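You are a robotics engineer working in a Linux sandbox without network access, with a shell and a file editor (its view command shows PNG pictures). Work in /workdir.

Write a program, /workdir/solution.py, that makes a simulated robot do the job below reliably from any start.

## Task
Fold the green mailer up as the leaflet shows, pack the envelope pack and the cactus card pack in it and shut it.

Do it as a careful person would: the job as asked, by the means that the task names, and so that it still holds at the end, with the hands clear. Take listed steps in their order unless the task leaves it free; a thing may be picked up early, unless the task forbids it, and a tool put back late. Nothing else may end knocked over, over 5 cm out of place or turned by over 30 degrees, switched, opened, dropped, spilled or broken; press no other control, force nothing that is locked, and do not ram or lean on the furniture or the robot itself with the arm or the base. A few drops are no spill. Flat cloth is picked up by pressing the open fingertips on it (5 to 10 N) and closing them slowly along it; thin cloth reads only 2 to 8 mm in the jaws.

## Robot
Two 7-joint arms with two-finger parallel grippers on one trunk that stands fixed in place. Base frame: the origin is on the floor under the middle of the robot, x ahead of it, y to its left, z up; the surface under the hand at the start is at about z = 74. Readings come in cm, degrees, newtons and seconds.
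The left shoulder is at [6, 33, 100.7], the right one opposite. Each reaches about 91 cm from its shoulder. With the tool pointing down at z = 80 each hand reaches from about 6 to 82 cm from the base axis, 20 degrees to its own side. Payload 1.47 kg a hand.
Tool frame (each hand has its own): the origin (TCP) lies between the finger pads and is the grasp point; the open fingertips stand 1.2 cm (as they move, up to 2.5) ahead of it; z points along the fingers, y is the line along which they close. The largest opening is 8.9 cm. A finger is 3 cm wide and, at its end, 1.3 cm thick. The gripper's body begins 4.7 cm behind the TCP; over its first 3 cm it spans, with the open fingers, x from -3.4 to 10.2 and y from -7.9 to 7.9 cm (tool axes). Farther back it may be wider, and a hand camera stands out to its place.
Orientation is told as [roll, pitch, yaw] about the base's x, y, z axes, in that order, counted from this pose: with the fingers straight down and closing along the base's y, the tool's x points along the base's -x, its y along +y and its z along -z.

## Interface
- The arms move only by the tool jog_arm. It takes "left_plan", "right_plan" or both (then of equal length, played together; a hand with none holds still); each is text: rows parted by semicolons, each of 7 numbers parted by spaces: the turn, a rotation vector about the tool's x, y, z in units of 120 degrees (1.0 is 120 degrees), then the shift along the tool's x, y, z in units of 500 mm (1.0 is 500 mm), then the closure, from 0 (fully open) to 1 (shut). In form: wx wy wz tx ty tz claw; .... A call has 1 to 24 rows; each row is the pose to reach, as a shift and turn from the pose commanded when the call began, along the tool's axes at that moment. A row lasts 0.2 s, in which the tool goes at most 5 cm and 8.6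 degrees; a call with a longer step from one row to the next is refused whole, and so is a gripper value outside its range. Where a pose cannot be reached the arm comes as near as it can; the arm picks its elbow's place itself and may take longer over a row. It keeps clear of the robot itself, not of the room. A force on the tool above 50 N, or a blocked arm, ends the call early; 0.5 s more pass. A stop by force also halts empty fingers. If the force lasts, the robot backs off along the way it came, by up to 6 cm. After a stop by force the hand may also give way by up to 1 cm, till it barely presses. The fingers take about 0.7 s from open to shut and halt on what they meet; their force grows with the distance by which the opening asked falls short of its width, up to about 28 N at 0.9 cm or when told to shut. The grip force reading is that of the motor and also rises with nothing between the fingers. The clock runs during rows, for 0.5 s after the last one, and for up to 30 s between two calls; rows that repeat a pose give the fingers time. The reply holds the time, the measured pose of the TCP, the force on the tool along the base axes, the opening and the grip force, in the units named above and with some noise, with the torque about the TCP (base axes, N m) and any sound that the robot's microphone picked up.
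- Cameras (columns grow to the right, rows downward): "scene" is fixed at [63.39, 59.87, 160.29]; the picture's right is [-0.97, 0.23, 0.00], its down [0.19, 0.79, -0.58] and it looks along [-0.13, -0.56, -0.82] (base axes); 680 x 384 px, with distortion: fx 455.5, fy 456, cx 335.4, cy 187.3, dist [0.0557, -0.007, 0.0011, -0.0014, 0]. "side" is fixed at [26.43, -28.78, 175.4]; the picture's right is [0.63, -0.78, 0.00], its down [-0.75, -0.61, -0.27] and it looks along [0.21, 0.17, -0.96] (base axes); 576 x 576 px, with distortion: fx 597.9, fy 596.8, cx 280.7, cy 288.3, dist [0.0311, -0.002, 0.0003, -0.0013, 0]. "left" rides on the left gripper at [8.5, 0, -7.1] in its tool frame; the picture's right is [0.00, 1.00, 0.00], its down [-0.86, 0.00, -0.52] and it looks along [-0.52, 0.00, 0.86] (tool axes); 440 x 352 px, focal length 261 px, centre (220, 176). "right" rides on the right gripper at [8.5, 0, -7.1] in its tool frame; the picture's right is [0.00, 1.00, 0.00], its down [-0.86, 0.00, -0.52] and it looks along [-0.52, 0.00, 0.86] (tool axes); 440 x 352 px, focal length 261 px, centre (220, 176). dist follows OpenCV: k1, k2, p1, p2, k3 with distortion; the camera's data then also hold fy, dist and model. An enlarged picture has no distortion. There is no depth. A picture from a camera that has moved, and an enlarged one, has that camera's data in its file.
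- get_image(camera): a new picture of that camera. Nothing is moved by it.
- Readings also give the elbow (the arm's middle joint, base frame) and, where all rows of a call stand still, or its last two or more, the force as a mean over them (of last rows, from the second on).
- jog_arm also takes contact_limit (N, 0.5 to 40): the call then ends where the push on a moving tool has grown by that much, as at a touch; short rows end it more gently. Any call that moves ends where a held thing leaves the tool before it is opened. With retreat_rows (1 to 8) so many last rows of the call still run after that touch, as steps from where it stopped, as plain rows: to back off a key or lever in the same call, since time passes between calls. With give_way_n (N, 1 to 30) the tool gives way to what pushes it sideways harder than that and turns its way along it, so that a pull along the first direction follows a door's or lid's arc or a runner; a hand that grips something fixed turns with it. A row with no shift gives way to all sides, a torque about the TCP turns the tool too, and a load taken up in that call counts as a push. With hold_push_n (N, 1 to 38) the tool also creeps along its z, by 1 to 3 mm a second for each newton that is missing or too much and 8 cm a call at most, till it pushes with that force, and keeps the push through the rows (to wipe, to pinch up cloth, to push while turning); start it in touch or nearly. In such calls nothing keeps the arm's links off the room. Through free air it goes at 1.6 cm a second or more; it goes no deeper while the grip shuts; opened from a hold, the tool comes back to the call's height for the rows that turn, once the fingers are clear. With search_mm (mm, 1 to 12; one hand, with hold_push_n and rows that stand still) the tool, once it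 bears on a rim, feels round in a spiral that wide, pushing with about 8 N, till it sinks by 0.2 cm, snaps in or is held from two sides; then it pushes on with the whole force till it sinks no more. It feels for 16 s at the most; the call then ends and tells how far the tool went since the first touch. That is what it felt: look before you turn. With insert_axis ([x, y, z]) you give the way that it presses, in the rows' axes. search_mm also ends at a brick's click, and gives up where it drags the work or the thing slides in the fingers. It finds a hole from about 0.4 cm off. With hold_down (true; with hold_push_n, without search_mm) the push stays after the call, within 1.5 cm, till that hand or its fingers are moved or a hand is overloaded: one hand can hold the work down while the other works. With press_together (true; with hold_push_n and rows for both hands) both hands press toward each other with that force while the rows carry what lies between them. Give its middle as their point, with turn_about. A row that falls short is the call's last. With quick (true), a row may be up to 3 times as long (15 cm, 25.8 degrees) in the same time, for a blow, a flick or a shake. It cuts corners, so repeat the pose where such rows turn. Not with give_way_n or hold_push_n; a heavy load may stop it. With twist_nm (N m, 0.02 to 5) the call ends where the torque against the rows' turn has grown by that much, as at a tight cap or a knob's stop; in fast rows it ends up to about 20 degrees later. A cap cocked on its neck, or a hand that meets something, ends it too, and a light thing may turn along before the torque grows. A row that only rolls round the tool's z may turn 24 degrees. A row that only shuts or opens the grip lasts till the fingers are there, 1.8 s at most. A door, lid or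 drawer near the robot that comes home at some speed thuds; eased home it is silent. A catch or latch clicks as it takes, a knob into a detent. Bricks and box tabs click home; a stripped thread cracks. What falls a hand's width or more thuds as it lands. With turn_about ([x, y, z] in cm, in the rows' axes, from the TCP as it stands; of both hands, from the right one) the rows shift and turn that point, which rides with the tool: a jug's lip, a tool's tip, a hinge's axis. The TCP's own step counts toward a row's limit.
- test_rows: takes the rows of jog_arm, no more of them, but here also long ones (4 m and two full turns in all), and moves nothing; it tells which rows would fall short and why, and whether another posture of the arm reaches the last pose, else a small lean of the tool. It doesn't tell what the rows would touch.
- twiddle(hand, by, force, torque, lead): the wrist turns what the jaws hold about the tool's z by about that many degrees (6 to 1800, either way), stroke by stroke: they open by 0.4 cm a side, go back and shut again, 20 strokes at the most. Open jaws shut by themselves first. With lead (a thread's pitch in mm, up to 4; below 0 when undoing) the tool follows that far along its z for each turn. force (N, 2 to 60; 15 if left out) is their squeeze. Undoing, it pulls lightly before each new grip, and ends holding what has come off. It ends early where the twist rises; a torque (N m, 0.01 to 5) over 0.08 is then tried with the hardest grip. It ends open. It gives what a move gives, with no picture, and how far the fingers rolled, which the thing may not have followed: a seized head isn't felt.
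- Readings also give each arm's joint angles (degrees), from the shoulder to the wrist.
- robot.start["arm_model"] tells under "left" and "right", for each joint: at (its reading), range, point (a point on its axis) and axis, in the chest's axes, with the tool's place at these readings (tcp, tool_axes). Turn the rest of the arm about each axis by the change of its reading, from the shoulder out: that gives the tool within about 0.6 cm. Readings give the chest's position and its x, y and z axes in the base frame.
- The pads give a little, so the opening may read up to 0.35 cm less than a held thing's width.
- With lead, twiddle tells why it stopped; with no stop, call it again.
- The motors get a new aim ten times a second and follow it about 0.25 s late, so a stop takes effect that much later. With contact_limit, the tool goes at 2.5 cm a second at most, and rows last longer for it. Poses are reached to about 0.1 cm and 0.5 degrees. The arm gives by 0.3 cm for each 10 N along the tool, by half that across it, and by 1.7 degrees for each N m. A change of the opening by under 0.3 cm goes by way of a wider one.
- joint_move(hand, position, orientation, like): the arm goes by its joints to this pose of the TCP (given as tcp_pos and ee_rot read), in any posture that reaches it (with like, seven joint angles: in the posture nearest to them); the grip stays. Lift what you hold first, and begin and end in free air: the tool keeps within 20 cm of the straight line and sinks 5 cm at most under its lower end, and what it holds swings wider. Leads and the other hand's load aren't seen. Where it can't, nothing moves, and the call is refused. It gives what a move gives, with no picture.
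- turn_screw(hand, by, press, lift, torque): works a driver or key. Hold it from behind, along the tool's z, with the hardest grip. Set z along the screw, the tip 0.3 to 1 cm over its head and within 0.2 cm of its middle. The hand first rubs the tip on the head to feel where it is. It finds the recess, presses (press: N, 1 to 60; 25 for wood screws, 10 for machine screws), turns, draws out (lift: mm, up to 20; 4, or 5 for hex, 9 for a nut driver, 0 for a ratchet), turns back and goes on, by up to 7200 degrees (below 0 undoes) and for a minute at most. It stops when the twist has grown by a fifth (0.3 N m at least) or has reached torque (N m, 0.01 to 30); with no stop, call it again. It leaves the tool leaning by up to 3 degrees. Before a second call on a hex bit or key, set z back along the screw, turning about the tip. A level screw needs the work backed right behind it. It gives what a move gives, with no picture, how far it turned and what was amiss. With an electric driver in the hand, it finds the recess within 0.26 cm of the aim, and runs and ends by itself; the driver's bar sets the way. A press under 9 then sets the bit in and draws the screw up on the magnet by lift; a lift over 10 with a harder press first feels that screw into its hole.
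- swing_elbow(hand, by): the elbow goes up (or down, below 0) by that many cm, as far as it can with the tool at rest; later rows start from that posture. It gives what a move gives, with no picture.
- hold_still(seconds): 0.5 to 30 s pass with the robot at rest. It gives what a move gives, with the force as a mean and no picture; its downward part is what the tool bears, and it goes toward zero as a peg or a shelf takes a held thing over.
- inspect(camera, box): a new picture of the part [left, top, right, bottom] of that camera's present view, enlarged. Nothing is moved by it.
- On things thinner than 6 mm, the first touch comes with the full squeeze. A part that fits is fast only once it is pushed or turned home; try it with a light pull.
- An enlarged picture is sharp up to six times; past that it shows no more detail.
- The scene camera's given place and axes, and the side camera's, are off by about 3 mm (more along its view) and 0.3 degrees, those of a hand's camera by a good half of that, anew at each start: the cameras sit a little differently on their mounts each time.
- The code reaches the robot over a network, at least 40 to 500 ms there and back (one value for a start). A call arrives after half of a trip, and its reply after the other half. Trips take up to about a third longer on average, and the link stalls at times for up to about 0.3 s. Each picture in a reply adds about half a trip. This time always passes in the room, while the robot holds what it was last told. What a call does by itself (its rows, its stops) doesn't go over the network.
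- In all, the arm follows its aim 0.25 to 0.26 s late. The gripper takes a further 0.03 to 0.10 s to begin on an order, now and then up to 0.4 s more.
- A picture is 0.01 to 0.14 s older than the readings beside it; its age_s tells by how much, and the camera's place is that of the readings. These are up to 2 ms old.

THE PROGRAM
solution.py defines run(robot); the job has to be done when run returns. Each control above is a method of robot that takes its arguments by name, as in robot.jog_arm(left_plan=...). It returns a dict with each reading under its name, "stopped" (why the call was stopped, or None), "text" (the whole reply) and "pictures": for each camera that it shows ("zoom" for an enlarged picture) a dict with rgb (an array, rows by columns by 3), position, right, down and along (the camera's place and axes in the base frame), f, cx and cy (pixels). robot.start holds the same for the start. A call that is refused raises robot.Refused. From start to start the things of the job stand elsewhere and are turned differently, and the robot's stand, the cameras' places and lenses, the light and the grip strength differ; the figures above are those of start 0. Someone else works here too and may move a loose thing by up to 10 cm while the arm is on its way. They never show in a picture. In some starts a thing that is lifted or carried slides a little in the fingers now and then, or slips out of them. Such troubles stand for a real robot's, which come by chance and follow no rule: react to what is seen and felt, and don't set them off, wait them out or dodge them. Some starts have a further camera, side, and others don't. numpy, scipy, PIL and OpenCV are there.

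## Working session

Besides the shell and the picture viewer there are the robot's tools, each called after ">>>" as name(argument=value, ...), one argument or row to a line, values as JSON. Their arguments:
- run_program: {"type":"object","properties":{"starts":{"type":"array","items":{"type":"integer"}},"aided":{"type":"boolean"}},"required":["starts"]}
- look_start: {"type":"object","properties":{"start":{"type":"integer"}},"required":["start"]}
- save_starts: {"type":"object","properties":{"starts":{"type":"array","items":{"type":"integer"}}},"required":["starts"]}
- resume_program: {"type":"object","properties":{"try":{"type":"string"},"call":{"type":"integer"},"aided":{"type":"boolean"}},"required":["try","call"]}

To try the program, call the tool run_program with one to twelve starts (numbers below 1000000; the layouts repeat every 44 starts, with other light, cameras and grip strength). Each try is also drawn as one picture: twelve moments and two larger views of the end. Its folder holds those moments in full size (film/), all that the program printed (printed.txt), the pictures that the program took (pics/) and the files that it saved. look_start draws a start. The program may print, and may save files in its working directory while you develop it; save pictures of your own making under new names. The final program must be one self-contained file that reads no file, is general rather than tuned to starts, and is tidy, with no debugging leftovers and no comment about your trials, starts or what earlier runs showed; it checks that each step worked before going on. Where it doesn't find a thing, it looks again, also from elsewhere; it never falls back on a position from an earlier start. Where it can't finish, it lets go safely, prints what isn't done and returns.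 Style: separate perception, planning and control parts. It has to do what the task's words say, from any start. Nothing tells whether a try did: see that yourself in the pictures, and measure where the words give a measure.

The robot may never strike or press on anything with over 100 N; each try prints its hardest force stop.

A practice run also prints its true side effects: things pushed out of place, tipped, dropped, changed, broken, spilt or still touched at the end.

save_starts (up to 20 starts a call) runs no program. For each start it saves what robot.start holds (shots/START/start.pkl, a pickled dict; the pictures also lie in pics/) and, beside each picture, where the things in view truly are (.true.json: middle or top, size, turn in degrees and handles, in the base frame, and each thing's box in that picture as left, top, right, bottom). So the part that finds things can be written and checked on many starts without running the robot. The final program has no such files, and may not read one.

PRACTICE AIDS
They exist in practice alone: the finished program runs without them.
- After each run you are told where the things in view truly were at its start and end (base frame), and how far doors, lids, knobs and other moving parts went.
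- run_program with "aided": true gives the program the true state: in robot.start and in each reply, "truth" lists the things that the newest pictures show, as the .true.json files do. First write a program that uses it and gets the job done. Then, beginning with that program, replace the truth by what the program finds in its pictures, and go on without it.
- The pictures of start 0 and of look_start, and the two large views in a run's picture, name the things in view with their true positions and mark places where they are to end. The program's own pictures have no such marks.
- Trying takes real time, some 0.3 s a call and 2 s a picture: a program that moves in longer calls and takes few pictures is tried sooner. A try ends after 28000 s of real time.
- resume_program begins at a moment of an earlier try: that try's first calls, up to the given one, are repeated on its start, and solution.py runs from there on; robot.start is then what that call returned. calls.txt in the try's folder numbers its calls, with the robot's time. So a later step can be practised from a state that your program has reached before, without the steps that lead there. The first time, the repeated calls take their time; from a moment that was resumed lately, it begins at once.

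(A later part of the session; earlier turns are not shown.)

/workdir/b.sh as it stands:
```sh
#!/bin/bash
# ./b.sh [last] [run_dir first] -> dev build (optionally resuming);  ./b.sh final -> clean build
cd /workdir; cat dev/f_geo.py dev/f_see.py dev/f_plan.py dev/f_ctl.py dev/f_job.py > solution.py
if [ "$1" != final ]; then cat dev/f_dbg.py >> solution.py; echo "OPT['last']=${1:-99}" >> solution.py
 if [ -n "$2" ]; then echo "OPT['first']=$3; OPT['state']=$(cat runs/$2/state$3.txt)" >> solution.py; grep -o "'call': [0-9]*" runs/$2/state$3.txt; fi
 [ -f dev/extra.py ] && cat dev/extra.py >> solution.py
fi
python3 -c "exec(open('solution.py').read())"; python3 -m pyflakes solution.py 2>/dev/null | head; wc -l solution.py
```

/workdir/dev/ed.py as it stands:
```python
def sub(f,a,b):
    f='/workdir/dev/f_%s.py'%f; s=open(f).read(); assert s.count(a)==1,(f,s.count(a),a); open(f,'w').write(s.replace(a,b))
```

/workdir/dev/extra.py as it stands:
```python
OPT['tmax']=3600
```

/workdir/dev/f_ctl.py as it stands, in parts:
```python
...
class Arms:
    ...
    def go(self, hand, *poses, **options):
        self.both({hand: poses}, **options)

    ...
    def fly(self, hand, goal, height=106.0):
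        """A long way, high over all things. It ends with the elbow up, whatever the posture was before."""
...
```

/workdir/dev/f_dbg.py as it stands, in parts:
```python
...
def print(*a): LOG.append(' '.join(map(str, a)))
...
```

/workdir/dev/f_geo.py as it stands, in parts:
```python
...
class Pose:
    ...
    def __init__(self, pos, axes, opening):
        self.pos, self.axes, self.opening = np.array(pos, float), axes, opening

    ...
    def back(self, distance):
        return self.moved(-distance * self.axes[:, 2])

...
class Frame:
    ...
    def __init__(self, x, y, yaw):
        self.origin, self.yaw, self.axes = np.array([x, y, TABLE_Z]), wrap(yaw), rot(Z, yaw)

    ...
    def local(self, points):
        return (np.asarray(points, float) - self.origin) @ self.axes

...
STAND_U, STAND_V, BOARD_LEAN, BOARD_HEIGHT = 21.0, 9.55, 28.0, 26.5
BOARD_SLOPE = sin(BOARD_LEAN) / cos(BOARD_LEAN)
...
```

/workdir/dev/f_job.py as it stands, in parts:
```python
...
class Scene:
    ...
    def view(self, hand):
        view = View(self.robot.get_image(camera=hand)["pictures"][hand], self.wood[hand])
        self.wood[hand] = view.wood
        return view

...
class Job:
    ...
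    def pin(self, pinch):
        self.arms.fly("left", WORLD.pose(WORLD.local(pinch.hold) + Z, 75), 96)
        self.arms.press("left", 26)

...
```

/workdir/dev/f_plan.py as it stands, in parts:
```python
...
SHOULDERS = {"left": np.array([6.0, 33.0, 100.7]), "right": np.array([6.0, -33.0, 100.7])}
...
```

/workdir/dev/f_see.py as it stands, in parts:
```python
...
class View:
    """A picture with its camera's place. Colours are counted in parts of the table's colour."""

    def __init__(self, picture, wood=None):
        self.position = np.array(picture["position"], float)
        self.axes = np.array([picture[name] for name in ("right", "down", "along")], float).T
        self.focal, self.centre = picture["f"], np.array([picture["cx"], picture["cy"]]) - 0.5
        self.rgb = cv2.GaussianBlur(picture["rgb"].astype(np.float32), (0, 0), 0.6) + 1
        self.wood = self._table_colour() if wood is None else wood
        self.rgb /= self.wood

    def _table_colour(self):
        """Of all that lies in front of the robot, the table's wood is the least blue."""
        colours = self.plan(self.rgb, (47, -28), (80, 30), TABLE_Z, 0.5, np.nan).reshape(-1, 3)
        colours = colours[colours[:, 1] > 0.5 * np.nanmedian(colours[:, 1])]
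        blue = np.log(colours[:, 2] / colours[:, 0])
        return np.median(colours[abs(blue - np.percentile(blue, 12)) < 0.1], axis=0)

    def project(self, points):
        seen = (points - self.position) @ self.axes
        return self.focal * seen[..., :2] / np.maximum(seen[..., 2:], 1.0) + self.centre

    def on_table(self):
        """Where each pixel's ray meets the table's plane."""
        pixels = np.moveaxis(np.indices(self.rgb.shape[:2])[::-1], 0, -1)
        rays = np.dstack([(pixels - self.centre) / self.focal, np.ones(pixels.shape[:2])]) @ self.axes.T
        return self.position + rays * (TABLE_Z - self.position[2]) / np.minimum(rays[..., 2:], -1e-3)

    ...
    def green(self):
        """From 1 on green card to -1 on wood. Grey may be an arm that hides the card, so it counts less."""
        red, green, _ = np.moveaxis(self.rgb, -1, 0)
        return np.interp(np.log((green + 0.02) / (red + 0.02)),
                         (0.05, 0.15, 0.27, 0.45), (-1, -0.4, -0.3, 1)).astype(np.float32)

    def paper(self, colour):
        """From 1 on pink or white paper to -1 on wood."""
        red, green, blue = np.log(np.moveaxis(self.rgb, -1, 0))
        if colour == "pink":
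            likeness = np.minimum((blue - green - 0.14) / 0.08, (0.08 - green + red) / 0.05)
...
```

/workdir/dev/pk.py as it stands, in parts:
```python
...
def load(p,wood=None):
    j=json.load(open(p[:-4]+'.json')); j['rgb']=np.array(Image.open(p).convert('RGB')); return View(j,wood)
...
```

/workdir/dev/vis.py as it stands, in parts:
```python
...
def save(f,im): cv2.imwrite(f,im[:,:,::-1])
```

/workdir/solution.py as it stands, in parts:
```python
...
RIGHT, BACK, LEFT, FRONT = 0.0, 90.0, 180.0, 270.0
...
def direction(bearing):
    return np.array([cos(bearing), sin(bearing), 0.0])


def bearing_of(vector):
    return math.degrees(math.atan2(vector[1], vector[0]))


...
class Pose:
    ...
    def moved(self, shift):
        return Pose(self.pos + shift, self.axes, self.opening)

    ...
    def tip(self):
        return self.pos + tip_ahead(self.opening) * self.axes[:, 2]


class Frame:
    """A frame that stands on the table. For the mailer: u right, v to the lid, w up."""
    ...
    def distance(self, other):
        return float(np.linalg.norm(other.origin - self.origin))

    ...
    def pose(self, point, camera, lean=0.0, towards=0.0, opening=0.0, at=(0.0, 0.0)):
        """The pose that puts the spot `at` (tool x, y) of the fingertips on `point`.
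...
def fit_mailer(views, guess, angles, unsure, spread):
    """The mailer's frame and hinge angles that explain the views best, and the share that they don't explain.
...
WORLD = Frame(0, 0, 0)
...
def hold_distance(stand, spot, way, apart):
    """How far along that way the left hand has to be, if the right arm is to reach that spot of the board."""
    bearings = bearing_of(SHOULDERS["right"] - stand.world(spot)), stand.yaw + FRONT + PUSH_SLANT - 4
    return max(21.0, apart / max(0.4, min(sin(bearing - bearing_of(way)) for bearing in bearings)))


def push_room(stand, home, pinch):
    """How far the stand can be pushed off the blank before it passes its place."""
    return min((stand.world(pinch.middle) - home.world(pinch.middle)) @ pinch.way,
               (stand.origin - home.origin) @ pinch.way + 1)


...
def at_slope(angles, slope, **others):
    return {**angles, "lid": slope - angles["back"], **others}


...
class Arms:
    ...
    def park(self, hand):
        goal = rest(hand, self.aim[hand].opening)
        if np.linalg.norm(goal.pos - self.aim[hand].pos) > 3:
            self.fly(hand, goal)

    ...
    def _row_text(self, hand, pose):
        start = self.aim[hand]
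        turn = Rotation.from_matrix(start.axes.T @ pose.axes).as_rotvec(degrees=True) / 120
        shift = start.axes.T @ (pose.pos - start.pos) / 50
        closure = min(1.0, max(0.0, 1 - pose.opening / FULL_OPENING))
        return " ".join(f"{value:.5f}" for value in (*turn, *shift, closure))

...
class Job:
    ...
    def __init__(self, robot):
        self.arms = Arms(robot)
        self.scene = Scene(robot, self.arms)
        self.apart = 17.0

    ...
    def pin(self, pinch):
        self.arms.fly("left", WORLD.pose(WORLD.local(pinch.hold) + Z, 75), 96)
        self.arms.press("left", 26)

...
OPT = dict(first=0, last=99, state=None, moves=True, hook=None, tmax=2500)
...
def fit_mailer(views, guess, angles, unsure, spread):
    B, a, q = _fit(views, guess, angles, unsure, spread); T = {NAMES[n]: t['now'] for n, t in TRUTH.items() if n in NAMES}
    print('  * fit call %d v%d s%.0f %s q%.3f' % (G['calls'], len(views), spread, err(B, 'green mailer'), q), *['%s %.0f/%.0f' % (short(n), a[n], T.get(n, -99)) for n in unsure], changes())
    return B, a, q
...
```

```bash
cd /workdir; python3 - <<'EOF'
from PIL import Image
n=['711_left','712_right','717_left','728_right','740_left','741_right']
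W=Image.new('RGB',(440*3,352*2))
for i,k in enumerate(n): W.paste(Image.open(f'runs/064_start58/pics/{k}.png'),(440*(i%3),352*(i//3)))
W.save('/tmp/a.png')
EOF
cat runs/064_start56/state2.txt | cut -c1-100 >/dev/null; python3 - <<'EOF'
for r in ('064_start56','064_start48','064_start58','064_start47'):
    st=eval(open(f'/workdir/runs/{r}/state2.txt').read()); print(r,st['call'],st['scene']['table'],st['scene']['stand_home'])
EOF
```

```text
064_start56 38 ('T', 44.900000000000006, 48.6) ('F', 86.7430396702595, -1.8966799016908402, -87.13584862860434)
064_start48 51 ('T', 25.3, 33.7) ('F', 73.3524501702522, -16.930645162697143, -90.60140322982164)
064_start58 50 ('T', 30.1, 54.2) ('F', 77.02807180443193, 9.061312726015444, -88.36382016795747)
064_start47 49 ('T', 40.3, 43.9) ('F', 82.68987175872834, -7.065682410729659, -98.09442672691864)
```

View /tmp/a.png

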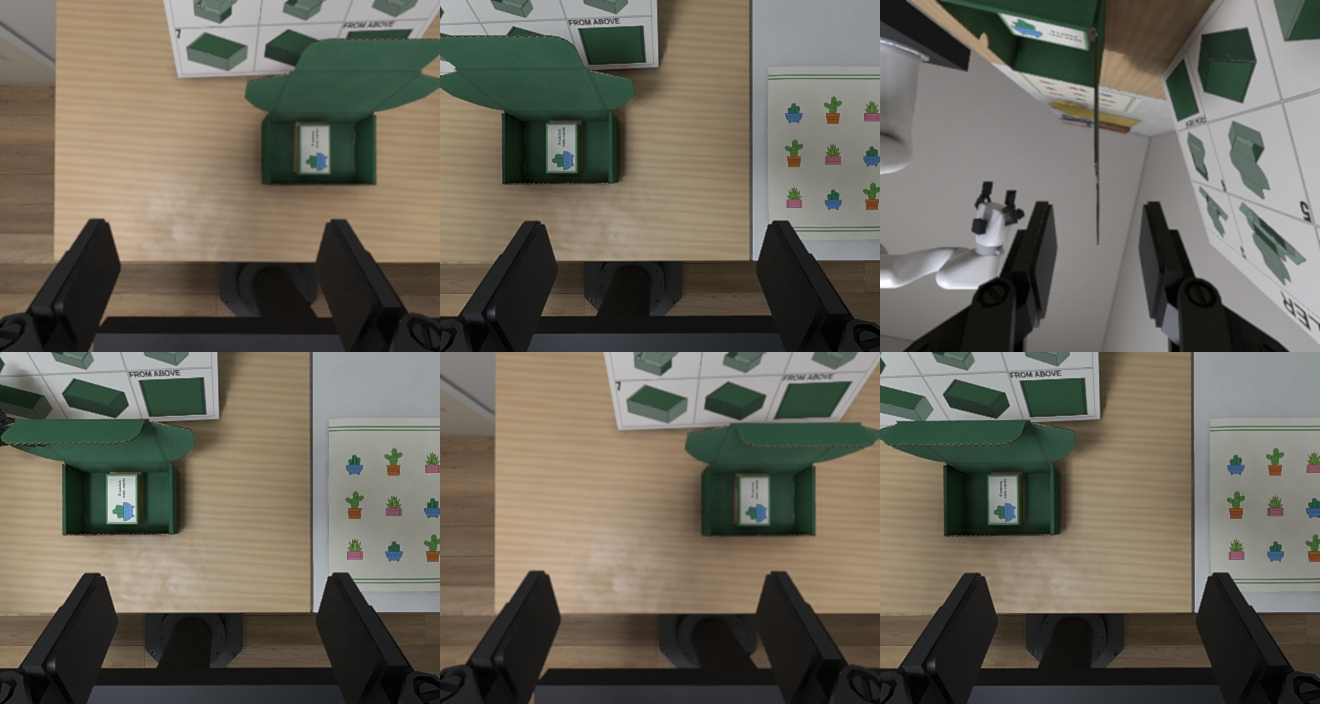

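```bash
cd /workdir; cp -r dev dev_bak_064; cat > /tmp/e.py <<'EOF'
exec(open('/workdir/dev/ed.py').read())
sub('see','''    def __init__(self, picture, wood=None):
''','''    def __init__(self, picture, wood=None, backdrop=None):
''')
sub('see','''        self.rgb /= self.wood
''','''        self.rgb /= self.wood
        self.leaflet = self._board_pixels(backdrop) if backdrop else False

    def _board_pixels(self, stand):
        rays, (u, v, w) = self._rays() @ stand.axes, stand.local(self.position)
        length = (w * BOARD_SLOPE - STAND_V - v) / np.maximum(rays[..., 1] - rays[..., 2] * BOARD_SLOPE, 1e-3)
        up = w + length * rays[..., 2]
        return (abs(u + length * rays[..., 0]) < STAND_U) & (up > 0) & (up < BOARD_HEIGHT)

    def _rays(self):
        pixels = np.moveaxis(np.indices(self.rgb.shape[:2])[::-1], 0, -1)
        return np.dstack([(pixels - self.centre) / self.focal, np.ones(pixels.shape[:2])]) @ self.axes.T
''')
sub('see','''        pixels = np.moveaxis(np.indices(self.rgb.shape[:2])[::-1], 0, -1)
        rays = np.dstack([(pixels - self.centre) / self.focal, np.ones(pixels.shape[:2])]) @ self.axes.T
        return self.position''','''        rays = self._rays()
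        return self.position''')
sub('see','''        """From 1 on green card to -1 on wood. Grey may be an arm that hides the card, so it counts less."""
        red, green, _ = np.moveaxis(self.rgb, -1, 0)
        return np.interp(np.log((green + 0.02) / (red + 0.02)),
                         (0.05, 0.15, 0.27, 0.45), (-1, -0.4, -0.3, 1)).astype(np.float32)
''','''        """From 1 on green card to -1 on wood.

        Grey may be an arm that hides the card, so it counts less. So does green where the leaflet is the backdrop,
        since that may be one of its drawings.
        """
        red, green, _ = np.moveaxis(self.rgb, -1, 0)
        likeness = np.interp(np.log((green + 0.02) / (red + 0.02)), (0.05, 0.15, 0.27, 0.45), (-1, -0.4, -0.3, 1))
        return np.where(self.leaflet, np.interp(likeness, (-0.4, 1), (-1, 0.35)), likeness).astype(np.float32)
''')
sub('job','''        view = View(self.robot.get_image(camera=hand)["pictures"][hand], self.wood[hand])
''','''        picture = self.robot.get_image(camera=hand)["pictures"][hand]
        view = View(picture, self.wood[hand], self.stand if self.angles else None)
''')
EOF
python3 /tmp/e.py; ./b.sh final; cat runs/064_start58/pics/728_right.json | head -c 600; ls runs/064_start58/pics | head -12; grep -c get_image runs/064_start58/calls.txt; ls runs/064_start58/pics/*.png | wc -l; nproc
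```

```text
1694 solution.py
{"position": [46.05, -11.53, 124.0], "right": [0.001, -1.0, 0.0019], "down": [-1.0, -0.001, -0.0054], "along": [0.0054, -0.0019, -1.0], "f": 261.2, "cx": 220.0, "cy": 176.0, "age_s": 0.042}000_left.json
000_left.png
000_right.json
000_right.png
000_scene.json
000_scene.png
000_side.json
000_side.png
008_left.json
008_left.png
009_right.json
009_right.png
69
73
2
```

```bash
cd /workdir; cat > dev/t_lid.py <<'EOF'
import sys,glob,json,re,os
exec(open('/workdir/solution.py').read())
from PIL import Image
def unp(v):
    k=v[0]
    return Frame(*v[1:]) if k=='F' else {n:unp(x) for n,x in v[1]} if k=='D' else np.array(v[1],np.float32) if k=='A' else v[1]
for d in sys.argv[1:]:
    if not os.path.exists(d+'/state10.txt'): continue
    calls=[int(l.split()[0]) for l in open(d+'/calls.txt') if 'get_image' in l]
    pics=sorted([f for f in glob.glob(d+'/pics/*.png') if '/000_' not in f],key=lambda f:int(os.path.basename(f).split('_')[0]))
    P=dict(zip(calls,pics)); st=eval(open(d+'/state10.txt').read()); S={k:unp(st['scene'][k]) for k in ('box','angles','stand','wood')}
    def V(c,new):
        f=P[c]; p=json.load(open(f[:-3]+'json')); p['rgb']=np.array(Image.open(f).convert('RGB'))
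        return View(p,S['wood'][f.split('_')[-1][:-4]],S['stand'] if new else None)
    L=open(d+'/log.txt').read().split('\n'); i=[k for k,l in enumerate(L) if l.startswith('#### 10')][0]
    fits=[l for l in L[:i] if '* fit' in l][-1:]+[l for l in L[i:] if '* fit' in l]
    print(d[5:],'gap %.0f'%(-S['stand'].local(S['box'].origin)[1]-STAND_V))
    for k,l in enumerate(fits[:3]):
        c,n=map(int,re.search(r'call (\d+) v(\d)',l).groups()); T={a:float(b) for a,b in re.findall(r'(\w+) -?\d+/(-?\d+)',l)}
        retry={"back":8,"lid":25,"tuck":25,"left wing":25,"right wing":25}
        A=dict(S['angles']); sets=[{"back":4,"lid":4},retry]
        if k and n==1: A['tuck']=45; sets=[{"tuck":25},retry]
        elif k and 'lw' in T: A['tuck']=45; sets=[retry]
        elif k: A=at_slope(A,180,tuck=90); A.update({"left wing":100,"right wing":100}); sets=[{"lid":8,"tuck":15}]
        for u in sets:
            o='   %d v%d %-36s'%(c,n,' '.join('%s=%.0f'%x for x in T.items()))
            for new in (0,1):
                B,a,q=fit_mailer([V(c-j,new) for j in range(n)],S['box'],A,u,1.5)
                o+=' | %-30s d%.1f q%.3f'%(' '.join('%.0f'%a[x] for x in u),B.distance(S['box']),q)
            print(o)
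EOF
(python3 dev/t_lid.py runs/064_start{58,47,60} runs/063_start{28,29} > /tmp/o1 &  python3 dev/t_lid.py runs/063_start{30,31,68} runs/062_start{25,26} > /tmp/o2; wait); cat /tmp/o1 /tmp/o2
```

```text
064_start58 gap 15
   647 v2 back=86 lid=-8                       | 86 -8                          d0.0 q0.025 | 87 -8                          d0.1 q0.000
   647 v2 back=86 lid=-8                       | 86 -7 -3 0 -0                  d0.0 q0.025 | 86 -7 -2 -0 -0                 d0.1 q0.000
   662 v1 tuck=61                              | -0                             d0.3 q0.013 | 54                             d0.2 q0.000
   662 v1 tuck=61                              | 85 -52 39 35 -3                d0.3 q0.069 | 86 -7 55 1 -1                  d0.3 q0.000
   675 v2 back=86 lid=-7 tuck=61 lw=0 rw=0     | 88 -48 45 34 21                d0.3 q0.052 | 85 -5 55 0 1                   d0.3 q0.000
064_start47 gap 26
063_start30 gap 30
   340 v2 back=85 lid=-4                       | 85 -4                          d0.1 q0.000 | 85 -4                          d0.1 q0.000
   340 v2 back=85 lid=-4                       | 84 -2 -3 0 -0                  d0.0 q0.000 | 84 -2 -3 0 -0                  d0.0 q0.000
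   355 v1 tuck=59                              | 59                             d0.4 q0.000 | 59                             d0.4 q0.000
   355 v1 tuck=59                              | 85 -4 58 1 1                   d0.4 q0.000 | 85 -4 58 1 1                   d0.4 q0.000
   387 v2 lid=95 tuck=84                       | 95 90                          d0.7 q0.000 | 95 90                          d0.7 q0.000
063_start31 gap 19
   388 v2 back=86 lid=-1                       | 87 -1                          d0.0 q0.000 | 86 -0                          d0.0 q0.000
   388 v2 back=86 lid=-1                       | 86 0 -0 0 1                    d0.0 q0.000 | 86 0 -1 -1 -0                  d0.0 q0.000
   404 v1 tuck=63                              | 64                             d0.1 q0.000 | 64                             d0.1 q0.000
   404 v1 tuck=63                              | 86 1 61 -26 1                  d0.3 q0.000 | 86 1 61 -26 1                  d0.3 q0.000
   436 v2 lid=95 tuck=84                       | 96 95                          d1.1 q0.000 | 96 95                          d1.1 q0.000
063_start68 gap 16
   386 v2 back=85 lid=-8                       | 89 -12                         d0.0 q0.019 | 88 -10                         d0.0 q0.001
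   386 v2 back=85 lid=-8                       | 86 -8 -5 1 0                   d0.1 q0.019 | 88 -9 -2 -0 -1                 d0.0 q0.000
   401 v1 tuck=59                              | 53                             d0.5 q0.002 | 53                             d0.5 q0.001
   401 v1 tuck=59                              | 88 -10 51 -2 1                 d0.5 q0.002 | 88 -10 50 -1 0                 d0.6 q0.001
   432 v2 lid=94 tuck=85                       | 99 97                          d1.8 q0.001 | 99 97                          d1.8 q0.001
062_start25 gap 25
   439 v2 back=86 lid=-6                       | 86 -7                          d0.0 q0.000 | 86 -7                          d0.0 q0.000
   439 v2 back=86 lid=-6                       | 86 -6 -2 -0 -1                 d0.0 q0.000 | 85 -5 -2 -0 -1                 d0.0 q0.000
   454 v1 tuck=61                              | 60                             d0.3 q0.000 | 60                             d0.3 q0.000
   454 v1 tuck=61                              | 87 -6 58 0 1                   d0.4 q0.000 | 87 -6 58 0 1                   d0.4 q0.000
   486 v2 lid=95 tuck=85                       | 93 89                          d1.0 q0.000 | 93 89                          d1.0 q0.000
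062_start26 gap 30Traceback (most recent call last):
  File "/workdir/dev/t_lid.py", line 28, in <module>
    B,a,q=fit_mailer([V(c-j,new) for j in range(n)],S['box'],A,u,1.5)
                      ~^^^^^^^^^
  File "/workdir/dev/t_lid.py", line 13, in V
    f=P[c]; p=json.load(open(f[:-3]+'json')); p['rgb']=np.array(Image.open(f).convert('RGB'))
      ~^^^
KeyError: 896
Traceback (most recent call last):
  File "/workdir/dev/t_lid.py", line 28, in <module>
    B,a,q=fit_mailer([V(c-j,new) for j in range(n)],S['box'],A,u,1.5)
                      ~^^^^^^^^^
  File "/workdir/dev/t_lid.py", line 13, in V
    f=P[c]; p=json.load(open(f[:-3]+'json')); p['rgb']=np.array(Image.open(f).convert('RGB'))
      ~^^^
KeyError: 429
```

```bash
cd /workdir; grep -c "meet the other\|OutOfReach" runs/064_start56/log.txt; grep "other arm" runs/064_start{56,47,48,58,60}/log.txt | cut -c1-200 | head -5; cat > /tmp/e.py <<'EOF'
exec(open('/workdir/dev/ed.py').read())
sub('plan','''    return max(21.0, apart / max(''','''    return max(apart + 4, apart / max(''')
sub('plan','''def push_room(stand, home, pinch):''','''def pinch_hold(pinch):
    """The left hand's shut fingers over the spot to hold. The hand leans away from the right arm."""
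    return WORLD.pose(WORLD.local(pinch.hold) + Z, 45, 22, 135, at=(0, 1.0))


def push_room(stand, home, pinch):''')
sub('job','''WORLD.pose(WORLD.local(pinch.hold) + Z, 75), 96)''','''pinch_hold(pinch), 96)''')
sub('job','''self.apart = 17.0''','''self.apart = 12.5''')
EOF
python3 /tmp/e.py; ./b.sh final; python3 - <<'EOF'
exec(open('/workdir/solution.py').read())
for s in (1,-1):
    p=WORLD.pose((50,20,0),45,22,135,at=(0,s*1.0)); print(s,p.axes.round(2).tolist(),p.tip())
EOF
```

```text
21
runs/064_start56/log.txt:527 1306s pin:1312 L(11.2,-1.3,18.0)w6.7q25,2,5,119,-0,59,105 left hand out of reach, approached as far as the arm can: row 1 (row 1: the arm would meet the other arm; shor
runs/064_start56/log.txt:548 1346s pin:1312 L(11.4,-0.8,18.3)w6.7q22,3,8,117,-0,59,104 left hand out of reach, approached as far as the arm can: row 1 (row 1: the arm would meet the other arm; shor
runs/064_start56/log.txt:569 1385s pin:1312 L(11.3,-1.5,16.4)w6.7q24,4,4,120,-0,56,104 left hand out of reach, approached as far as the arm can: row 1 (row 1: the arm would meet the other arm; shor
runs/064_start56/log.txt:645 1533s pin:1312 L(11.1,-1.8,12.7)w4.5q18,5,11,125,-1,50,104 left hand out of reach, approached as far as the arm can: row 2 (row 2: the arm would meet the other arm; shor
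runs/064_start56/log.txt:666 1574s pin:1312 L(11.5,-1.9,12.2)w4.4q19,6,10,125,-1,50,105 left hand out of reach, approached as far as the arm can: row 2 (row 2: the arm would meet the other arm; shor
1699 solution.py
1 [[0.71, 0.66, 0.26], [0.71, -0.66, -0.26], [0.0, 0.37, -0.93]] [49.34438201 20.65561799 73.62539341]
-1 [[0.71, 0.66, 0.26], [0.71, -0.66, -0.26], [0.0, 0.37, -0.93]] [50.65561799 19.34438201 74.37460659]
```

```bash
cd /workdir; cat > /tmp/e.py <<'EOF'
exec(open('/workdir/dev/ed.py').read())
sub('plan','''45, 22, 135, at=(0, 1.0))''','''45, 22, 135, at=(0, -0.65))''')
sub('job','''        self.arms.fly("left", pinch_hold(pinch), 96)
''','''        self.arms.fly("left", pinch_hold(pinch).back(18), 96)
        self.arms.go("left", pinch_hold(pinch))
''')
EOF
python3 /tmp/e.py; echo "OPT['tmax']=1100" > dev/extra.py; ./b.sh 2 064_start56 2
```

```text
'call': 38
1816 solution.py
```

>>> resume_program(
  try="064_start56",
  call=38,
  aided=true,
)

```text
start 56: the program ran to its end; ended at 1101 s after 413 calls; force stops 0; side effects: packing desk is still touched; mailer back is still touched; mailer leaflet is still touched; picture: runs/065_start56/film.png
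truly, at the start (base frame, cm): green mailer middle [56.9, 29.1, 74.2], turned -119.0 degrees; envelope pack middle [63.5, -4.6, 74.8], turned -167.0 degrees; green mailer inside top [57.3, 28.9, 74.3], turned -119.0 degrees; cactus card pack middle [60.5, -16.8, 74.9], turned 134.0 degrees; green mailer left front ear middle [54.8, 43.3, 74.4], turned to -0.0 degrees (shut 90.0, open 0.0); green mailer front wall middle [49.2, 33.3, 74.2], turned to -0.0 degrees (shut 90.0, open 0.0); green mailer left outer wall middle [62.7, 39.7, 74.3], turned to -0.1 degrees (shut 90.0, open 0.0); green mailer left wall top middle [64.3, 42.5, 74.4], turned to -0.0 degrees (shut 90.0, open 0.0); green mailer left inner wall middle [65.8, 45.3, 74.4], turned to -0.0 degrees (shut 90.0, open 0.0); green mailer right front ear middle [43.8, 23.2, 74.1], turned to 0.3 degrees (shut 90.0, open 0.0); green mailer right inner wall middle [48.1, 12.8, 74.1], turned to -0.0 degrees (shut 90.0, open 0.0); green mailer left back ear middle [70.1, 34.9, 74.3], turned to -0.0 degrees (shut 90.0, open 0.0); green mailer back wall middle [64.7, 24.8, 74.2], turned to 0.1 degrees (shut 90.0, open 0.0); green mailer right outer wall middle [51.1, 18.4, 74.1], turned to 0.7 degrees (shut 90.0, open 0.0); green mailer right wall top middle [49.6, 15.6, 74.1], turned to -0.0 degrees (shut 90.0, open 0.0); green mailer right back ear middle [59.1, 14.9, 74.1], turned to 1.0 degrees (shut 90.0, open 0.0)
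truly, at the end (base frame, cm): green mailer middle [51.2, 24.8, 74.1], turned -107.0 degrees; envelope pack middle [63.9, -26.5, 74.8], turned -90.0 degrees; green mailer inside top [51.6, 24.7, 74.2], turned -107.0 degrees; cactus card pack middle [50.9, -26.1, 74.9], turned 90.0 degrees; green mailer tuck flap middle [76.1, 17.3, 74.4], turned to -0.6 degrees (shut 90.0, open 0.0); green mailer right back ear middle [56.3, 11.3, 74.1], turned to 1.1 degrees (shut 90.0, open 0.0); green mailer back wall middle [59.7, 22.2, 74.1], turned to 0.1 degrees (shut 90.0, open 0.0); green mailer lid middle [68.1, 19.7, 74.2], turned to 1.1 degrees (shut 90.0, open 0.0); green mailer right outer wall middle [47.7, 13.2, 74.1], turned to 0.4 degrees (shut 90.0, open 0.0); green mailer right lid wing middle [65.2, 9.6, 74.2], turned to 1.0 degrees (shut 90.0, open 0.0); green mailer right wall top middle [46.8, 10.1, 74.1], turned to 0.6 degrees (shut 90.0, open 0.0); green mailer left lid wing middle [71.3, 29.7, 74.3], turned to -0.0 degrees (shut 90.0, open 0.0); green mailer right inner wall middle [45.9, 7.0, 74.2], turned to -0.1 degrees (shut 90.0, open 0.0); green mailer right front ear middle [39.6, 16.3, 74.1], turned to 0.3 degrees (shut 90.0, open 0.0); green mailer front wall middle [42.8, 27.3, 74.2], turned to -0.1 degrees (shut 90.0, open 0.0); green mailer left back ear middle [62.8, 33.2, 74.2], turned to 0.0 degrees (shut 90.0, open 0.0)
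truly, parts that move: green mailer left front ear turns from 90 (shut) to 0 (open) degrees: -0 at the start, -0 to -0 on the way, -0 at the end; green mailer front wall turns from 90 (shut) to 0 (open) degrees: -0 at the start, -0 to -0 on the way, -0 at the end; green mailer left outer wall turns from 90 (shut) to 0 (open) degrees: -0.1 at the start, -0.1 to -0.1 on the way, -0.1 at the end; green mailer left wall top turns from 90 (shut) to 0 (open) degrees: -0 at the start, -0 to -0 on the way, -0 at the end; green mailer left inner wall turns from 90 (shut) to 0 (open) degrees: -0 at the start, -0 to -0 on the way, -0 at the end; green mailer right front ear turns from 90 (shut) to 0 (open) degrees: 0.3 at the start, 0.3 to 0.7 on the way, 0.7 at the end; green mailer right inner wall turns from 90 (shut) to 0 (open) degrees: -0 at the start, -0 to -0 on the way, -0 at the end; green mailer left back ear turns from 90 (shut) to 0 (open) degrees: -0 at the start, -0 to -0 on the way, -0 at the end
CRASH g:1733 < _call:1073 < move:941 < push_off:1368 < lay_out_blank:1312 < g:1800 < attempt:1213 < run:1695 < run:1811 TimeoutError('dev time limit')
```

```bash
cd /workdir; python3 dev/cyc.py runs/065_start56/log.txt 100 | cut -c1-150; grep "pinch t\|other arm" runs/065_start56/log.txt | cut -c1-150;  awk '/#### 2/{f=1} f' runs/065_start56/log.txt | grep -v "fit call\|stand err" | head -75| cut -c1-150
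```

```text
  74       F 0 stand 87.1,-2.1|-87 E 76.5,18.4 box|-119 rel -32 E@box -0.1,22.3 lid 0.0-2.0,tuck 2.0-9.2
 103 draw  F 0 stand 79.7,0.2|-85 E 68.4,20.3 box|-117 rel -32 E@box -0.3,22.0 lid 0.0-2.5,tuck 2.5-9.5
 201 off   F23 stand 83.4,0.7|-84 E 71.7,20.6 box|-115 rel -31 E@box -0.3,22.6 lid 0.0-1.4,tuck 1.4-9.3
 229 asid  F 0 stand 83.6,-1.6|-83 E 71.6,18.1 box|-114 rel -31 E@box -0.3,22.3 lid 0.0-2.1,tuck 2.1-9.3
 337 off   F23 stand 87.5,-0.9|-82 E 75.1,18.6 box|-113 rel -31 E@box -0.4,22.6 lid 0.0-1.5,tuck 1.5-9.4
 378 draw  F 0 stand 81.8,0.8|-81 E 69.1,20.0 box|-111 rel -30 E@box -0.8,22.7 lid 0.0-1.3,tuck 1.3-9.7
 396 asid  F 0 stand 82.7,-1.7|-80 E 69.6,17.3 box|-110 rel -30 E@box -0.6,22.9 lid 0.0-0.8,tuck 0.8-9.4
 501 off   F23 stand 86.3,-0.9|-79 E 72.9,17.9 box|-109 rel -30 E@box -0.3,22.8 lid 0.0-1.2,tuck 1.2-9.2
 544 draw  F 0 stand 82.5,-0.2|-78 E 68.8,18.4 box|-108 rel -30 E@box -0.4,22.9 lid 0.0-1.0,tuck 1.0-9.3
 648 off   F22 stand 85.8,0.4|-79 E 72.4,19.2 box|-107 rel -28 E@box -0.7,23.4 tuck 0.0-9.2
 674 asid  F 0 stand 86.6,-1.7|-78 E 72.9,16.9 box|-106 rel -28 E@box -0.7,23.6 tuck 0.0-9.1
 703 draw  F 0 stand 84.5,-1.4|-78 E 70.8,17.2 box|-106 rel -28 E@box -0.9,23.8 tuck 0.0-9.3
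 789 off   F21 stand 86.6,-1.1|-79 E 73.2,17.7 box|-104 rel -25 E@box -0.6,24.3 tuck 0.0-8.7
 880 off   F22 stand 88.5,-0.4|-81 E 75.8,18.8 box|-103 rel -22 E@box -1.4,25.1 tuck 0.0-8.9
 920 draw  F 0 stand 86.8,0.2|-80 E 73.7,19.2 box|-102 rel -22 E@box -1.4,25.1 tuck 0.0-8.8
 938 asid  F 0 stand 87.4,-2.0|-79 E 74.0,16.8 box|-101 rel -22 E@box -0.9,25.0 tuck 0.0-8.6
1026 off   F21 stand 88.8,-1.6|-82 E 76.4,17.9 box|-102 rel -20 E@box -1.2,25.3 tuck 0.0-8.7
1059 draw  F 0 stand 87.1,-0.9|-80 E 74.0,18.1 box|-105 rel -25 E@box -1.2,24.8 tuck 0.0-8.7
    !!!! g:1733 < _call:1073 < move:941 < push_off:1368 < lay_out_blank:1312 TimeoutError('dev time limit')
  * pinch t=76 way 173 depth 7.4 middle 4.6 hold [11.9  3.7] dist 22
  * pinch t=109 way 175 depth 7.5 middle 4.8 hold [11.5  3.7] dist 22
  * pinch t=217 way 176 depth 6.9 middle 4.7 hold [11.5  3.7] dist 22
  * pinch t=236 way 177 depth 7.0 middle 4.7 hold [11.5  3.7] dist 22
  * pinch t=353 way 178 depth 6.4 middle 4.8 hold [11.5  3.3] dist 23
  * pinch t=385 way 179 depth 6.7 middle 4.8 hold [11.1  3.7] dist 23
  * pinch t=402 way -180 depth 6.6 middle 4.8 hold [11.5  3.3] dist 23
  * pinch t=519 way -179 depth 6.1 middle 4.7 hold [11.1  3.3] dist 23
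  * pinch t=550 way -178 depth 6.2 middle 4.8 hold [11.1  3.7] dist 23
  * pinch t=662 way -175 depth 5.7 middle 4.6 hold [12.7  2.1] dist 25
  * pinch t=680 way -178 depth 5.6 middle 4.6 hold [11.1  1.3] dist 26
  * pinch t=709 way -178 depth 5.6 middle 4.6 hold [11.1  2.5] dist 24
  * pinch t=803 way -175 depth 4.7 middle 4.3 hold [11.5  1.3] dist 26
  * pinch t=896 way 171 depth 3.8 middle 4.3 hold [3.9 7.9] dist 19
  * pinch t=926 way 172 depth 3.8 middle 4.3 hold [3.9 7.9] dist 19
  * pinch t=944 way -175 depth 3.9 middle 4.3 hold [11.1 -0.3] dist 28
  * pinch t=1028 way 170 depth 3.5 middle 4.4 hold [3.5 8.3] dist 18
  * pinch t=1059 way 172 depth 4.0 middle 4.4 hold [4.7 7.9] dist 19
#### 2 laying out the blank call 38 t=0
39 74s look:1113 L(2.4,-0.8,43.6)w8.9 GM(56.9,29.1,74.2|-119/1) EP(63.9,-26.5,74.8|-90) CCP(50.9,-26.1,74.9|90) 
  * stand (87.1,-2.1|-87) 87.1,-2.1|-87
  * pinch t=76 way 173 depth 7.4 middle 4.6 hold [11.9  3.7] dist 22
44 84s pin:1333 L(12.0,4.8,1.1)w0.0 
45 86s pin:1334 L(12.1,4.8,0.5)w0.0 
50 96s draw:1344 L(12.2,4.7,0.4)w0.0F(-9,17,33) 
51 99s draw:1344 L(12.2,4.7,0.4)w0.0F(-8,21,40) GM(53.8,29.3,74.2|-118/1) 
52 102s draw:1344 L(12.2,4.5,0.3)w0.0F(-7,22,41) GM(50.3,29.8,74.2|-117/1) 
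53 103s unpin:1337 L(12.4,3.9,0.7)w0.0 GM(48.6,30.0,74.2|-117/1) 
  * stand (79.7,0.2|-85) 79.7,0.2|-85
  * pinch t=109 way 175 depth 7.5 middle 4.8 hold [11.5  3.7] dist 22
60 117s push_off:1354 R(4.9,17.4,20.9)w7.4 ML(79.6,0.2,87.3|-85) 
62 120s push_off:1355 R(2.5,22.0,2.1)w0.0 
63 121s push_off:1356 R(2.0,23.0,2.1)w0.0 
66 126s pin:1333 L(11.8,4.6,1.3)w0.0 
67 128s pin:1334 L(11.8,4.7,0.5)w0.0 
71 136s push_off:1364 L(11.9,4.7,0.4)w0.0F(-5,-0,36) 
72 138s push_off:1368 L(11.9,4.7,0.4)w0.0F(-6,-1,38) R(1.9,23.5,1.9)w0.0F(2,-5,1) 
73 140s push_off:1368 L(11.9,4.6,0.4)w0.0F(-5,-1,37) R(2.0,23.6,1.8)w0.0F(10,-14,4) 
74 142s push_off:1368 L(11.9,4.6,0.4)w0.0F(-6,1,36) R(1.7,23.6,1.9)w0.0F(11,-19,5) ML(80.1,0.8,87.3|-84) 
75 148s push_off:1368 L(12.1,4.3,0.2)w0.0F(-7,1,37) R(2.0,23.7,2.0)w0.0F(9,-20,4) 
76 154s push_off:1368 L(12.3,3.9,0.4)w0.0F(-7,2,36) R(2.1,23.7,2.0)w0.0F(9,-20,4) GM(49.2,30.0,74.2|-115/1) ML(80.9,1.0,87.3|-84) 
77 159s push_off:1368 L(12.4,3.7,0.4)w0.0F(-7,3,36) R(1.9,23.8,2.0)w0.0F(9,-21,6) 
78 164s push_off:1368 L(12.5,3.5,0.4)w0.0F(-6,2,38) R(2.0,23.8,2.1)w0.0F(8,-21,5) GM(49.7,30.0,74.2|-115/1) ML(81.5,1.0,87.3|-84) 
79 170s push_off:1368 L(12.6,3.2,0.4)w0.0F(-6,2,38) R(1.9,23.8,2.0)w0.0F(9,-21,6) 
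80 176s push_off:1368 L(12.6,3.0,0.2)w0.0F(-6,3,38) R(2.0,23.9,2.0)w0.0F(9,-21,6) GM(50.4,30.0,74.2|-115/1) ML(82.3,1.0,87.3|-84) 
81 181s push_off:1368 L(12.8,2.7,0.2)w0.0F(-6,3,38) R(1.9,24.0,2.1)w0.0F(9,-22,7) 
82 186s push_off:1368 L(12.9,2.5,0.2)w0.0F(-6,3,38) R(1.9,24.1,2.1)w0.0F(9,-21,7) GM(51.0,30.0,74.2|-115/1) ML(83.0,0.9,87.3|-84) 
83 192s push_off:1368 L(13.0,2.2,0.2)w0.0F(-6,3,37) R(1.9,24.0,2.1)w0.0F(9,-21,7) 
84 197s push_off:1368 L(13.2,1.9,0.2)w0.0F(-6,3,38) R(1.9,24.2,2.2)w0.0F(8,-22,7) GM(51.6,30.0,74.2|-115/1) ML(83.6,0.9,87.3|-84) 
85 200s push_off:1377 L(13.2,1.9,0.2)w0.0F(-6,3,38) R(3.6,22.1,1.9)w0.0 
86 201s unpin:1337 L(13.3,1.7,1.1)w0.0 GM(51.1,29.9,74.2|-115/1) 
  * pinch t=217 way 176 depth 6.9 middle 4.7 hold [11.5  3.7] dist 22
98 228s push_asid:1389 L(-3.3,25.2,3.1)w0.0 GM(51.1,26.9,74.2|-114/1) ML(83.7,-1.5,87.3|-83) 
99 229s push_asid:1390 L(-3.9,20.9,5.3)w0.0 
  * pinch t=236 way 177 depth 7.0 middle 4.7 hold [11.5  3.7] dist 22
108 247s push_off:1355 R(2.0,22.1,2.1)w0.0 
109 249s push_off:1356 R(1.8,22.9,1.9)w0.0 
112 255s pin:1333 L(12.0,4.3,1.1)w0.0 
113 257s pin:1334 L(12.0,4.3,0.5)w0.0 
118 266s push_off:1364 L(11.8,4.2,0.2)w0.0F(-7,-1,36) 
119 268s push_off:1368 L(11.8,4.2,0.2)w0.0F(-7,-2,37) R(1.4,23.8,2.1)w0.0F(5,-5,1) 
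120 270s push_off:1368 L(11.8,4.1,0.2)w0.0F(-6,0,35) R(1.8,23.7,2.0)w0.0F(11,-15,5) 
121 272s push_off:1368 L(11.9,4.1,0.2)w0.0F(-6,0,36) R(1.4,23.8,2.0)w0.0F(11,-19,5) ML(84.2,-0.8,87.3|-82) 
122 278s push_off:1368 L(12.1,4.0,0.4)w0.0F(-6,1,36) R(1.3,24.0,2.1)w0.0F(10,-20,5) 
123 284s push_off:1368 L(12.3,3.6,0.3)w0.0F(-6,1,38) R(1.7,23.8,2.1)w0.0F(9,-20,5) GM(51.7,27.0,74.2|-112/1) ML(85.0,-0.6,87.3|-82) 
124 289s push_off:1368 L(12.5,3.4,0.4)w0.0F(-6,2,37) R(1.6,24.0,2.0)w0.0F(9,-21,6) 
125 294s push_off:1368 L(12.6,3.1,0.4)w0.0F(-6,3,37) R(1.6,23.9,2.0)w0.0F(9,-21,7) GM(52.3,27.0,74.2|-112) ML(85.6,-0.6,87.3|-82) 
126 300s push_off:1368 L(12.7,2.9,0.4)w0.0F(-6,3,37) R(1.6,24.2,2.1)w0.0F(9,-21,7) 
127 306s push_off:1368 L(12.8,2.5,0.4)w0.0F(-6,3,37) R(1.6,24.1,2.1)w0.0F(8,-21,7) GM(53.0,27.0,74.2|-112) ML(86.3,-0.6,87.3|-82) 
128 311s push_off:1368 L(13.0,2.2,0.4)w0.0F(-6,3,37) R(1.6,24.0,2.0)w0.0F(9,-21,7) 
129 316s push_off:1368 L(13.0,2.0,0.4)w0.0F(-6,3,36) R(1.5,24.3,2.0)w0.0F(9,-21,7) GM(53.5,27.0,74.2|-112) ML(86.9,-0.7,87.3|-82) 
130 322s push_off:1368 L(13.1,1.9,0.3)w0.0F(-7,3,38) R(1.2,24.3,2.3)w0.0F(9,-21,8) 
131 327s push_off:1368 L(13.2,1.6,0.3)w0.0F(-7,3,38) R(1.3,24.3,2.1)w0.0F(9,-22,8) GM(54.2,27.0,74.2|-113/1) ML(87.5,-0.7,87.3|-83) 
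132 333s push_off:1368 L(13.4,1.4,0.3)w0.0F(-7,3,38) R(1.1,24.3,2.1)w0.0F(10,-22,8) 
133 335s push_off:1377 L(13.4,1.4,0.3)w0.0F(-6,3,39) R(3.1,22.2,2.1)w0.0 
134 337s unpin:1337 L(13.9,0.8,1.0)w0.0 
  * pinch t=353 way 178 depth 6.4 middle 4.8 hold [11.5  3.3] dist 23
146 360s pin:1333 L(11.8,3.8,1.3)w0.0 
147 361s pin:1334 L(11.8,3.9,0.4)w0.0 
152 371s draw:1344 L(11.8,4.2,0.3)w0.0F(-8,15,30) 
153 373s draw:1344 L(11.9,4.0,0.4)w0.0F(-6,18,38) GM(51.8,26.9,74.2|-112) 
154 376s draw:1344 L(11.9,4.0,0.3)w0.0F(-5,22,41) GM(49.5,27.2,74.2|-111) 
155 378s unpin:1337 L(11.9,3.4,0.5)w0.0 GM(47.6,27.4,74.2|-111) 
  * pinch t=385 way 179 depth 6.7 middle 4.8 hold [11.1  3.7] dist 23
160 389s push_asid:1388 L(-5.4,22.9,21.2)w8.9 ML(81.8,0.7,87.3|-81) 
162 394s push_asid:1389 L(-3.3,25.2,3.1)w0.0 GM(47.9,24.6,74.2|-110) ML(82.4,-1.6,87.3|-80) 
163 396s push_asid:1390 L(-3.9,21.2,5.4)w0.0 
  * pinch t=402 way -180 depth 6.6 middle 4.8 hold [11.5  3.3] dist 23
172 413s push_off:1355 R(1.6,22.4,2.0)w0.0 
173 415s push_off:1356 R(1.1,23.3,1.9)w0.0 
176 420s pin:1333 L(12.0,4.2,1.2)w0.0 
177 422s pin:1334 L(11.7,4.0,0.4)w0.0 
181 430s push_off:1364 L(11.9,4.1,0.3)w0.0F(-9,-1,35) 
```

```bash
cd /workdir; cp dev_bak_064/f_plan.py dev/f_plan.py; cat > /tmp/e.py <<'EOF'
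exec(open('/workdir/dev/ed.py').read())
sub('job','''        self.arms.fly("left", pinch_hold(pinch).back(18), 96)
        self.arms.go("left", pinch_hold(pinch))
''','''        self.arms.fly("left", WORLD.pose(WORLD.local(pinch.hold) + Z, 75), 96)
''')
sub('job','''self.apart = 12.5''','''self.apart = 17.0''')
EOF
python3 /tmp/e.py; diff dev/f_job.py dev_bak_064/f_job.py; cat > dev/extra.py <<'EOF'
OPT['tmax']=1100
def hook(job):
    arms=job.arms; R=arms.robot
    for sx,lean,az in ((83,55,44),(83,66,44),(83,66,36),(83,55,56),(78,55,44)):
        stand=Frame(sx,-2,-87); stand_far=Frame(95,-2,-87)
        def pushpose(st): return st.pose((-18,2*BOARD_SLOPE-STAND_V-.5,2.2),BACK+az,lean,FRONT+az)
        p=pushpose(stand); arms.park('left'); arms.fly('right',p,96)
        rows=[p.moved(X*k*.5) for k in range(1,25)]
        t=R.test_rows(right_plan='; '.join(arms._row_text('right',r) for r in rows))['text']
        print('RIGHT',sx,lean,az,'tip',p.tip(),arms.reading['right_joint angles'],arms.reading['right_elbow'],'|',t[:230].replace('\n',' '))
        for cam in (75,120):
            for x in (48,54):
                a=WORLD.pose((x,36,1.5),cam); arms.fly('left',a,96)
                rows=[a.moved(-Y*(10+k)) for k in range(1,25)]
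                t=R.test_rows(left_plan='; '.join(arms._row_text('left',r) for r in rows))['text']
                m=re.search(r'row (\d+)',t); y=26-int(m.group(1))+1 if m else 2
                d=np.array([x,y,0])-p.tip()*[1,1,0]; b=bearing_of(SHOULDERS['right']-p.tip())
                print('  cam',cam,'x',x,'last ok y',y,'apart %.1f'%abs(np.cross(direction(b),d)[2]),t[:130].replace('\n',' '))
        arms.park('left'); arms.park('right')
OPT['hook']=hook; OPT['first']=11; OPT['last']=11
EOF
./b.sh 11 064_start56 2; sed -i 's/^OPT\[.first.\]=2; /OPT["first"]=11; /' solution.py; tail -25 solution.py | cut -c1-100 | head -5
```

```text
15,16c15
<         picture = self.robot.get_image(camera=hand)["pictures"][hand]
<         view = View(picture, self.wood[hand], self.stand if self.angles else None)
---
>         view = View(self.robot.get_image(camera=hand)["pictures"][hand], self.wood[hand])
'call': 38
1829 solution.py
    try: _run(Spy(robot))
    except Exception as e: print('CRASH ' + ' < '.join('%s:%d' % (f.name, f.lineno) for f in traceba
    finally: open('log.txt', 'w').write('\n'.join(LOG) + '\n'); builtins.print(LOG[-1][-200:])
OPT['last']=11
OPT["first"]=11; OPT['state']={'call': 38, 'aim': ('D', [('left', ('P', [34.0, 37.93, 105.16], [[0.4
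```

>>> resume_program(
  try="064_start56",
  call=38,
)

```text
start 56: the program ran to its end; ended at 275 s after 120 calls; force stops 0; side effects: none; picture: runs/066_start56/film.png
truly, at the start (base frame, cm): green mailer middle [56.9, 29.1, 74.2], turned -119.0 degrees; envelope pack middle [63.5, -4.6, 74.8], turned -167.0 degrees; green mailer inside top [57.3, 28.9, 74.3], turned -119.0 degrees; cactus card pack middle [60.5, -16.8, 74.9], turned 134.0 degrees; green mailer left front ear middle [54.8, 43.3, 74.4], turned to -0.0 degrees (shut 90.0, open 0.0); green mailer front wall middle [49.2, 33.3, 74.2], turned to -0.0 degrees (shut 90.0, open 0.0); green mailer left outer wall middle [62.7, 39.7, 74.3], turned to -0.1 degrees (shut 90.0, open 0.0); green mailer left wall top middle [64.3, 42.5, 74.4], turned to -0.0 degrees (shut 90.0, open 0.0); green mailer left inner wall middle [65.8, 45.3, 74.4], turned to -0.0 degrees (shut 90.0, open 0.0); green mailer right front ear middle [43.8, 23.2, 74.1], turned to 0.3 degrees (shut 90.0, open 0.0); green mailer right inner wall middle [48.1, 12.8, 74.1], turned to -0.0 degrees (shut 90.0, open 0.0); green mailer left back ear middle [70.1, 34.9, 74.3], turned to -0.0 degrees (shut 90.0, open 0.0); green mailer back wall middle [64.7, 24.8, 74.2], turned to 0.1 degrees (shut 90.0, open 0.0); green mailer right outer wall middle [51.1, 18.4, 74.1], turned to 0.7 degrees (shut 90.0, open 0.0); green mailer right wall top middle [49.6, 15.6, 74.1], turned to -0.0 degrees (shut 90.0, open 0.0); green mailer right back ear middle [59.1, 14.9, 74.1], turned to 1.0 degrees (shut 90.0, open 0.0)
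truly, at the end (base frame, cm): green mailer middle [56.9, 29.1, 74.2], turned -119.0 degrees; envelope pack middle [63.9, -26.5, 74.8], turned -90.0 degrees; green mailer inside top [57.3, 28.9, 74.3], turned -119.0 degrees; cactus card pack middle [50.9, -26.1, 74.9], turned 90.0 degrees; green mailer front wall middle [49.2, 33.3, 74.2], turned to -0.0 degrees (shut 90.0, open 0.0); green mailer right front ear middle [43.8, 23.2, 74.1], turned to 0.3 degrees (shut 90.0, open 0.0); green mailer left front ear middle [54.8, 43.3, 74.4], turned to -0.0 degrees (shut 90.0, open 0.0); green mailer right outer wall middle [51.1, 18.4, 74.1], turned to 0.7 degrees (shut 90.0, open 0.0); green mailer right wall top middle [49.6, 15.6, 74.1], turned to -0.0 degrees (shut 90.0, open 0.0); green mailer left outer wall middle [62.7, 39.7, 74.3], turned to -0.1 degrees (shut 90.0, open 0.0); green mailer right inner wall middle [48.1, 12.8, 74.1], turned to -0.0 degrees (shut 90.0, open 0.0); green mailer left wall top middle [64.3, 42.5, 74.4], turned to -0.0 degrees (shut 90.0, open 0.0)
truly, parts that move: green mailer left front ear turns from 90 (shut) to 0 (open) degrees: -0 at the start, -0 to -0 on the way, -0 at the end; green mailer front wall turns from 90 (shut) to 0 (open) degrees: -0 at the start, -0 to -0 on the way, -0 at the end; green mailer left outer wall turns from 90 (shut) to 0 (open) degrees: -0.1 at the start, -0.1 to -0.1 on the way, -0.1 at the end; green mailer left wall top turns from 90 (shut) to 0 (open) degrees: -0 at the start, -0 to -0 on the way, -0 at the end; green mailer left inner wall turns from 90 (shut) to 0 (open) degrees: -0 at the start, -0 to -0 on the way, -0 at the end; green mailer right front ear turns from 90 (shut) to 0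 (open) degrees: 0.3 at the start, 0.3 to 0.3 on the way, 0.3 at the end; green mailer right inner wall turns from 90 (shut) to 0 (open) degrees: -0 at the start, -0 to -0 on the way, -0 at the end; green mailer left back ear turns from 90 (shut) to 0 (open) degrees: -0 at the start, -0 to -0 on the way, -0 at the end
The mailer is folded, packed and shut.
```

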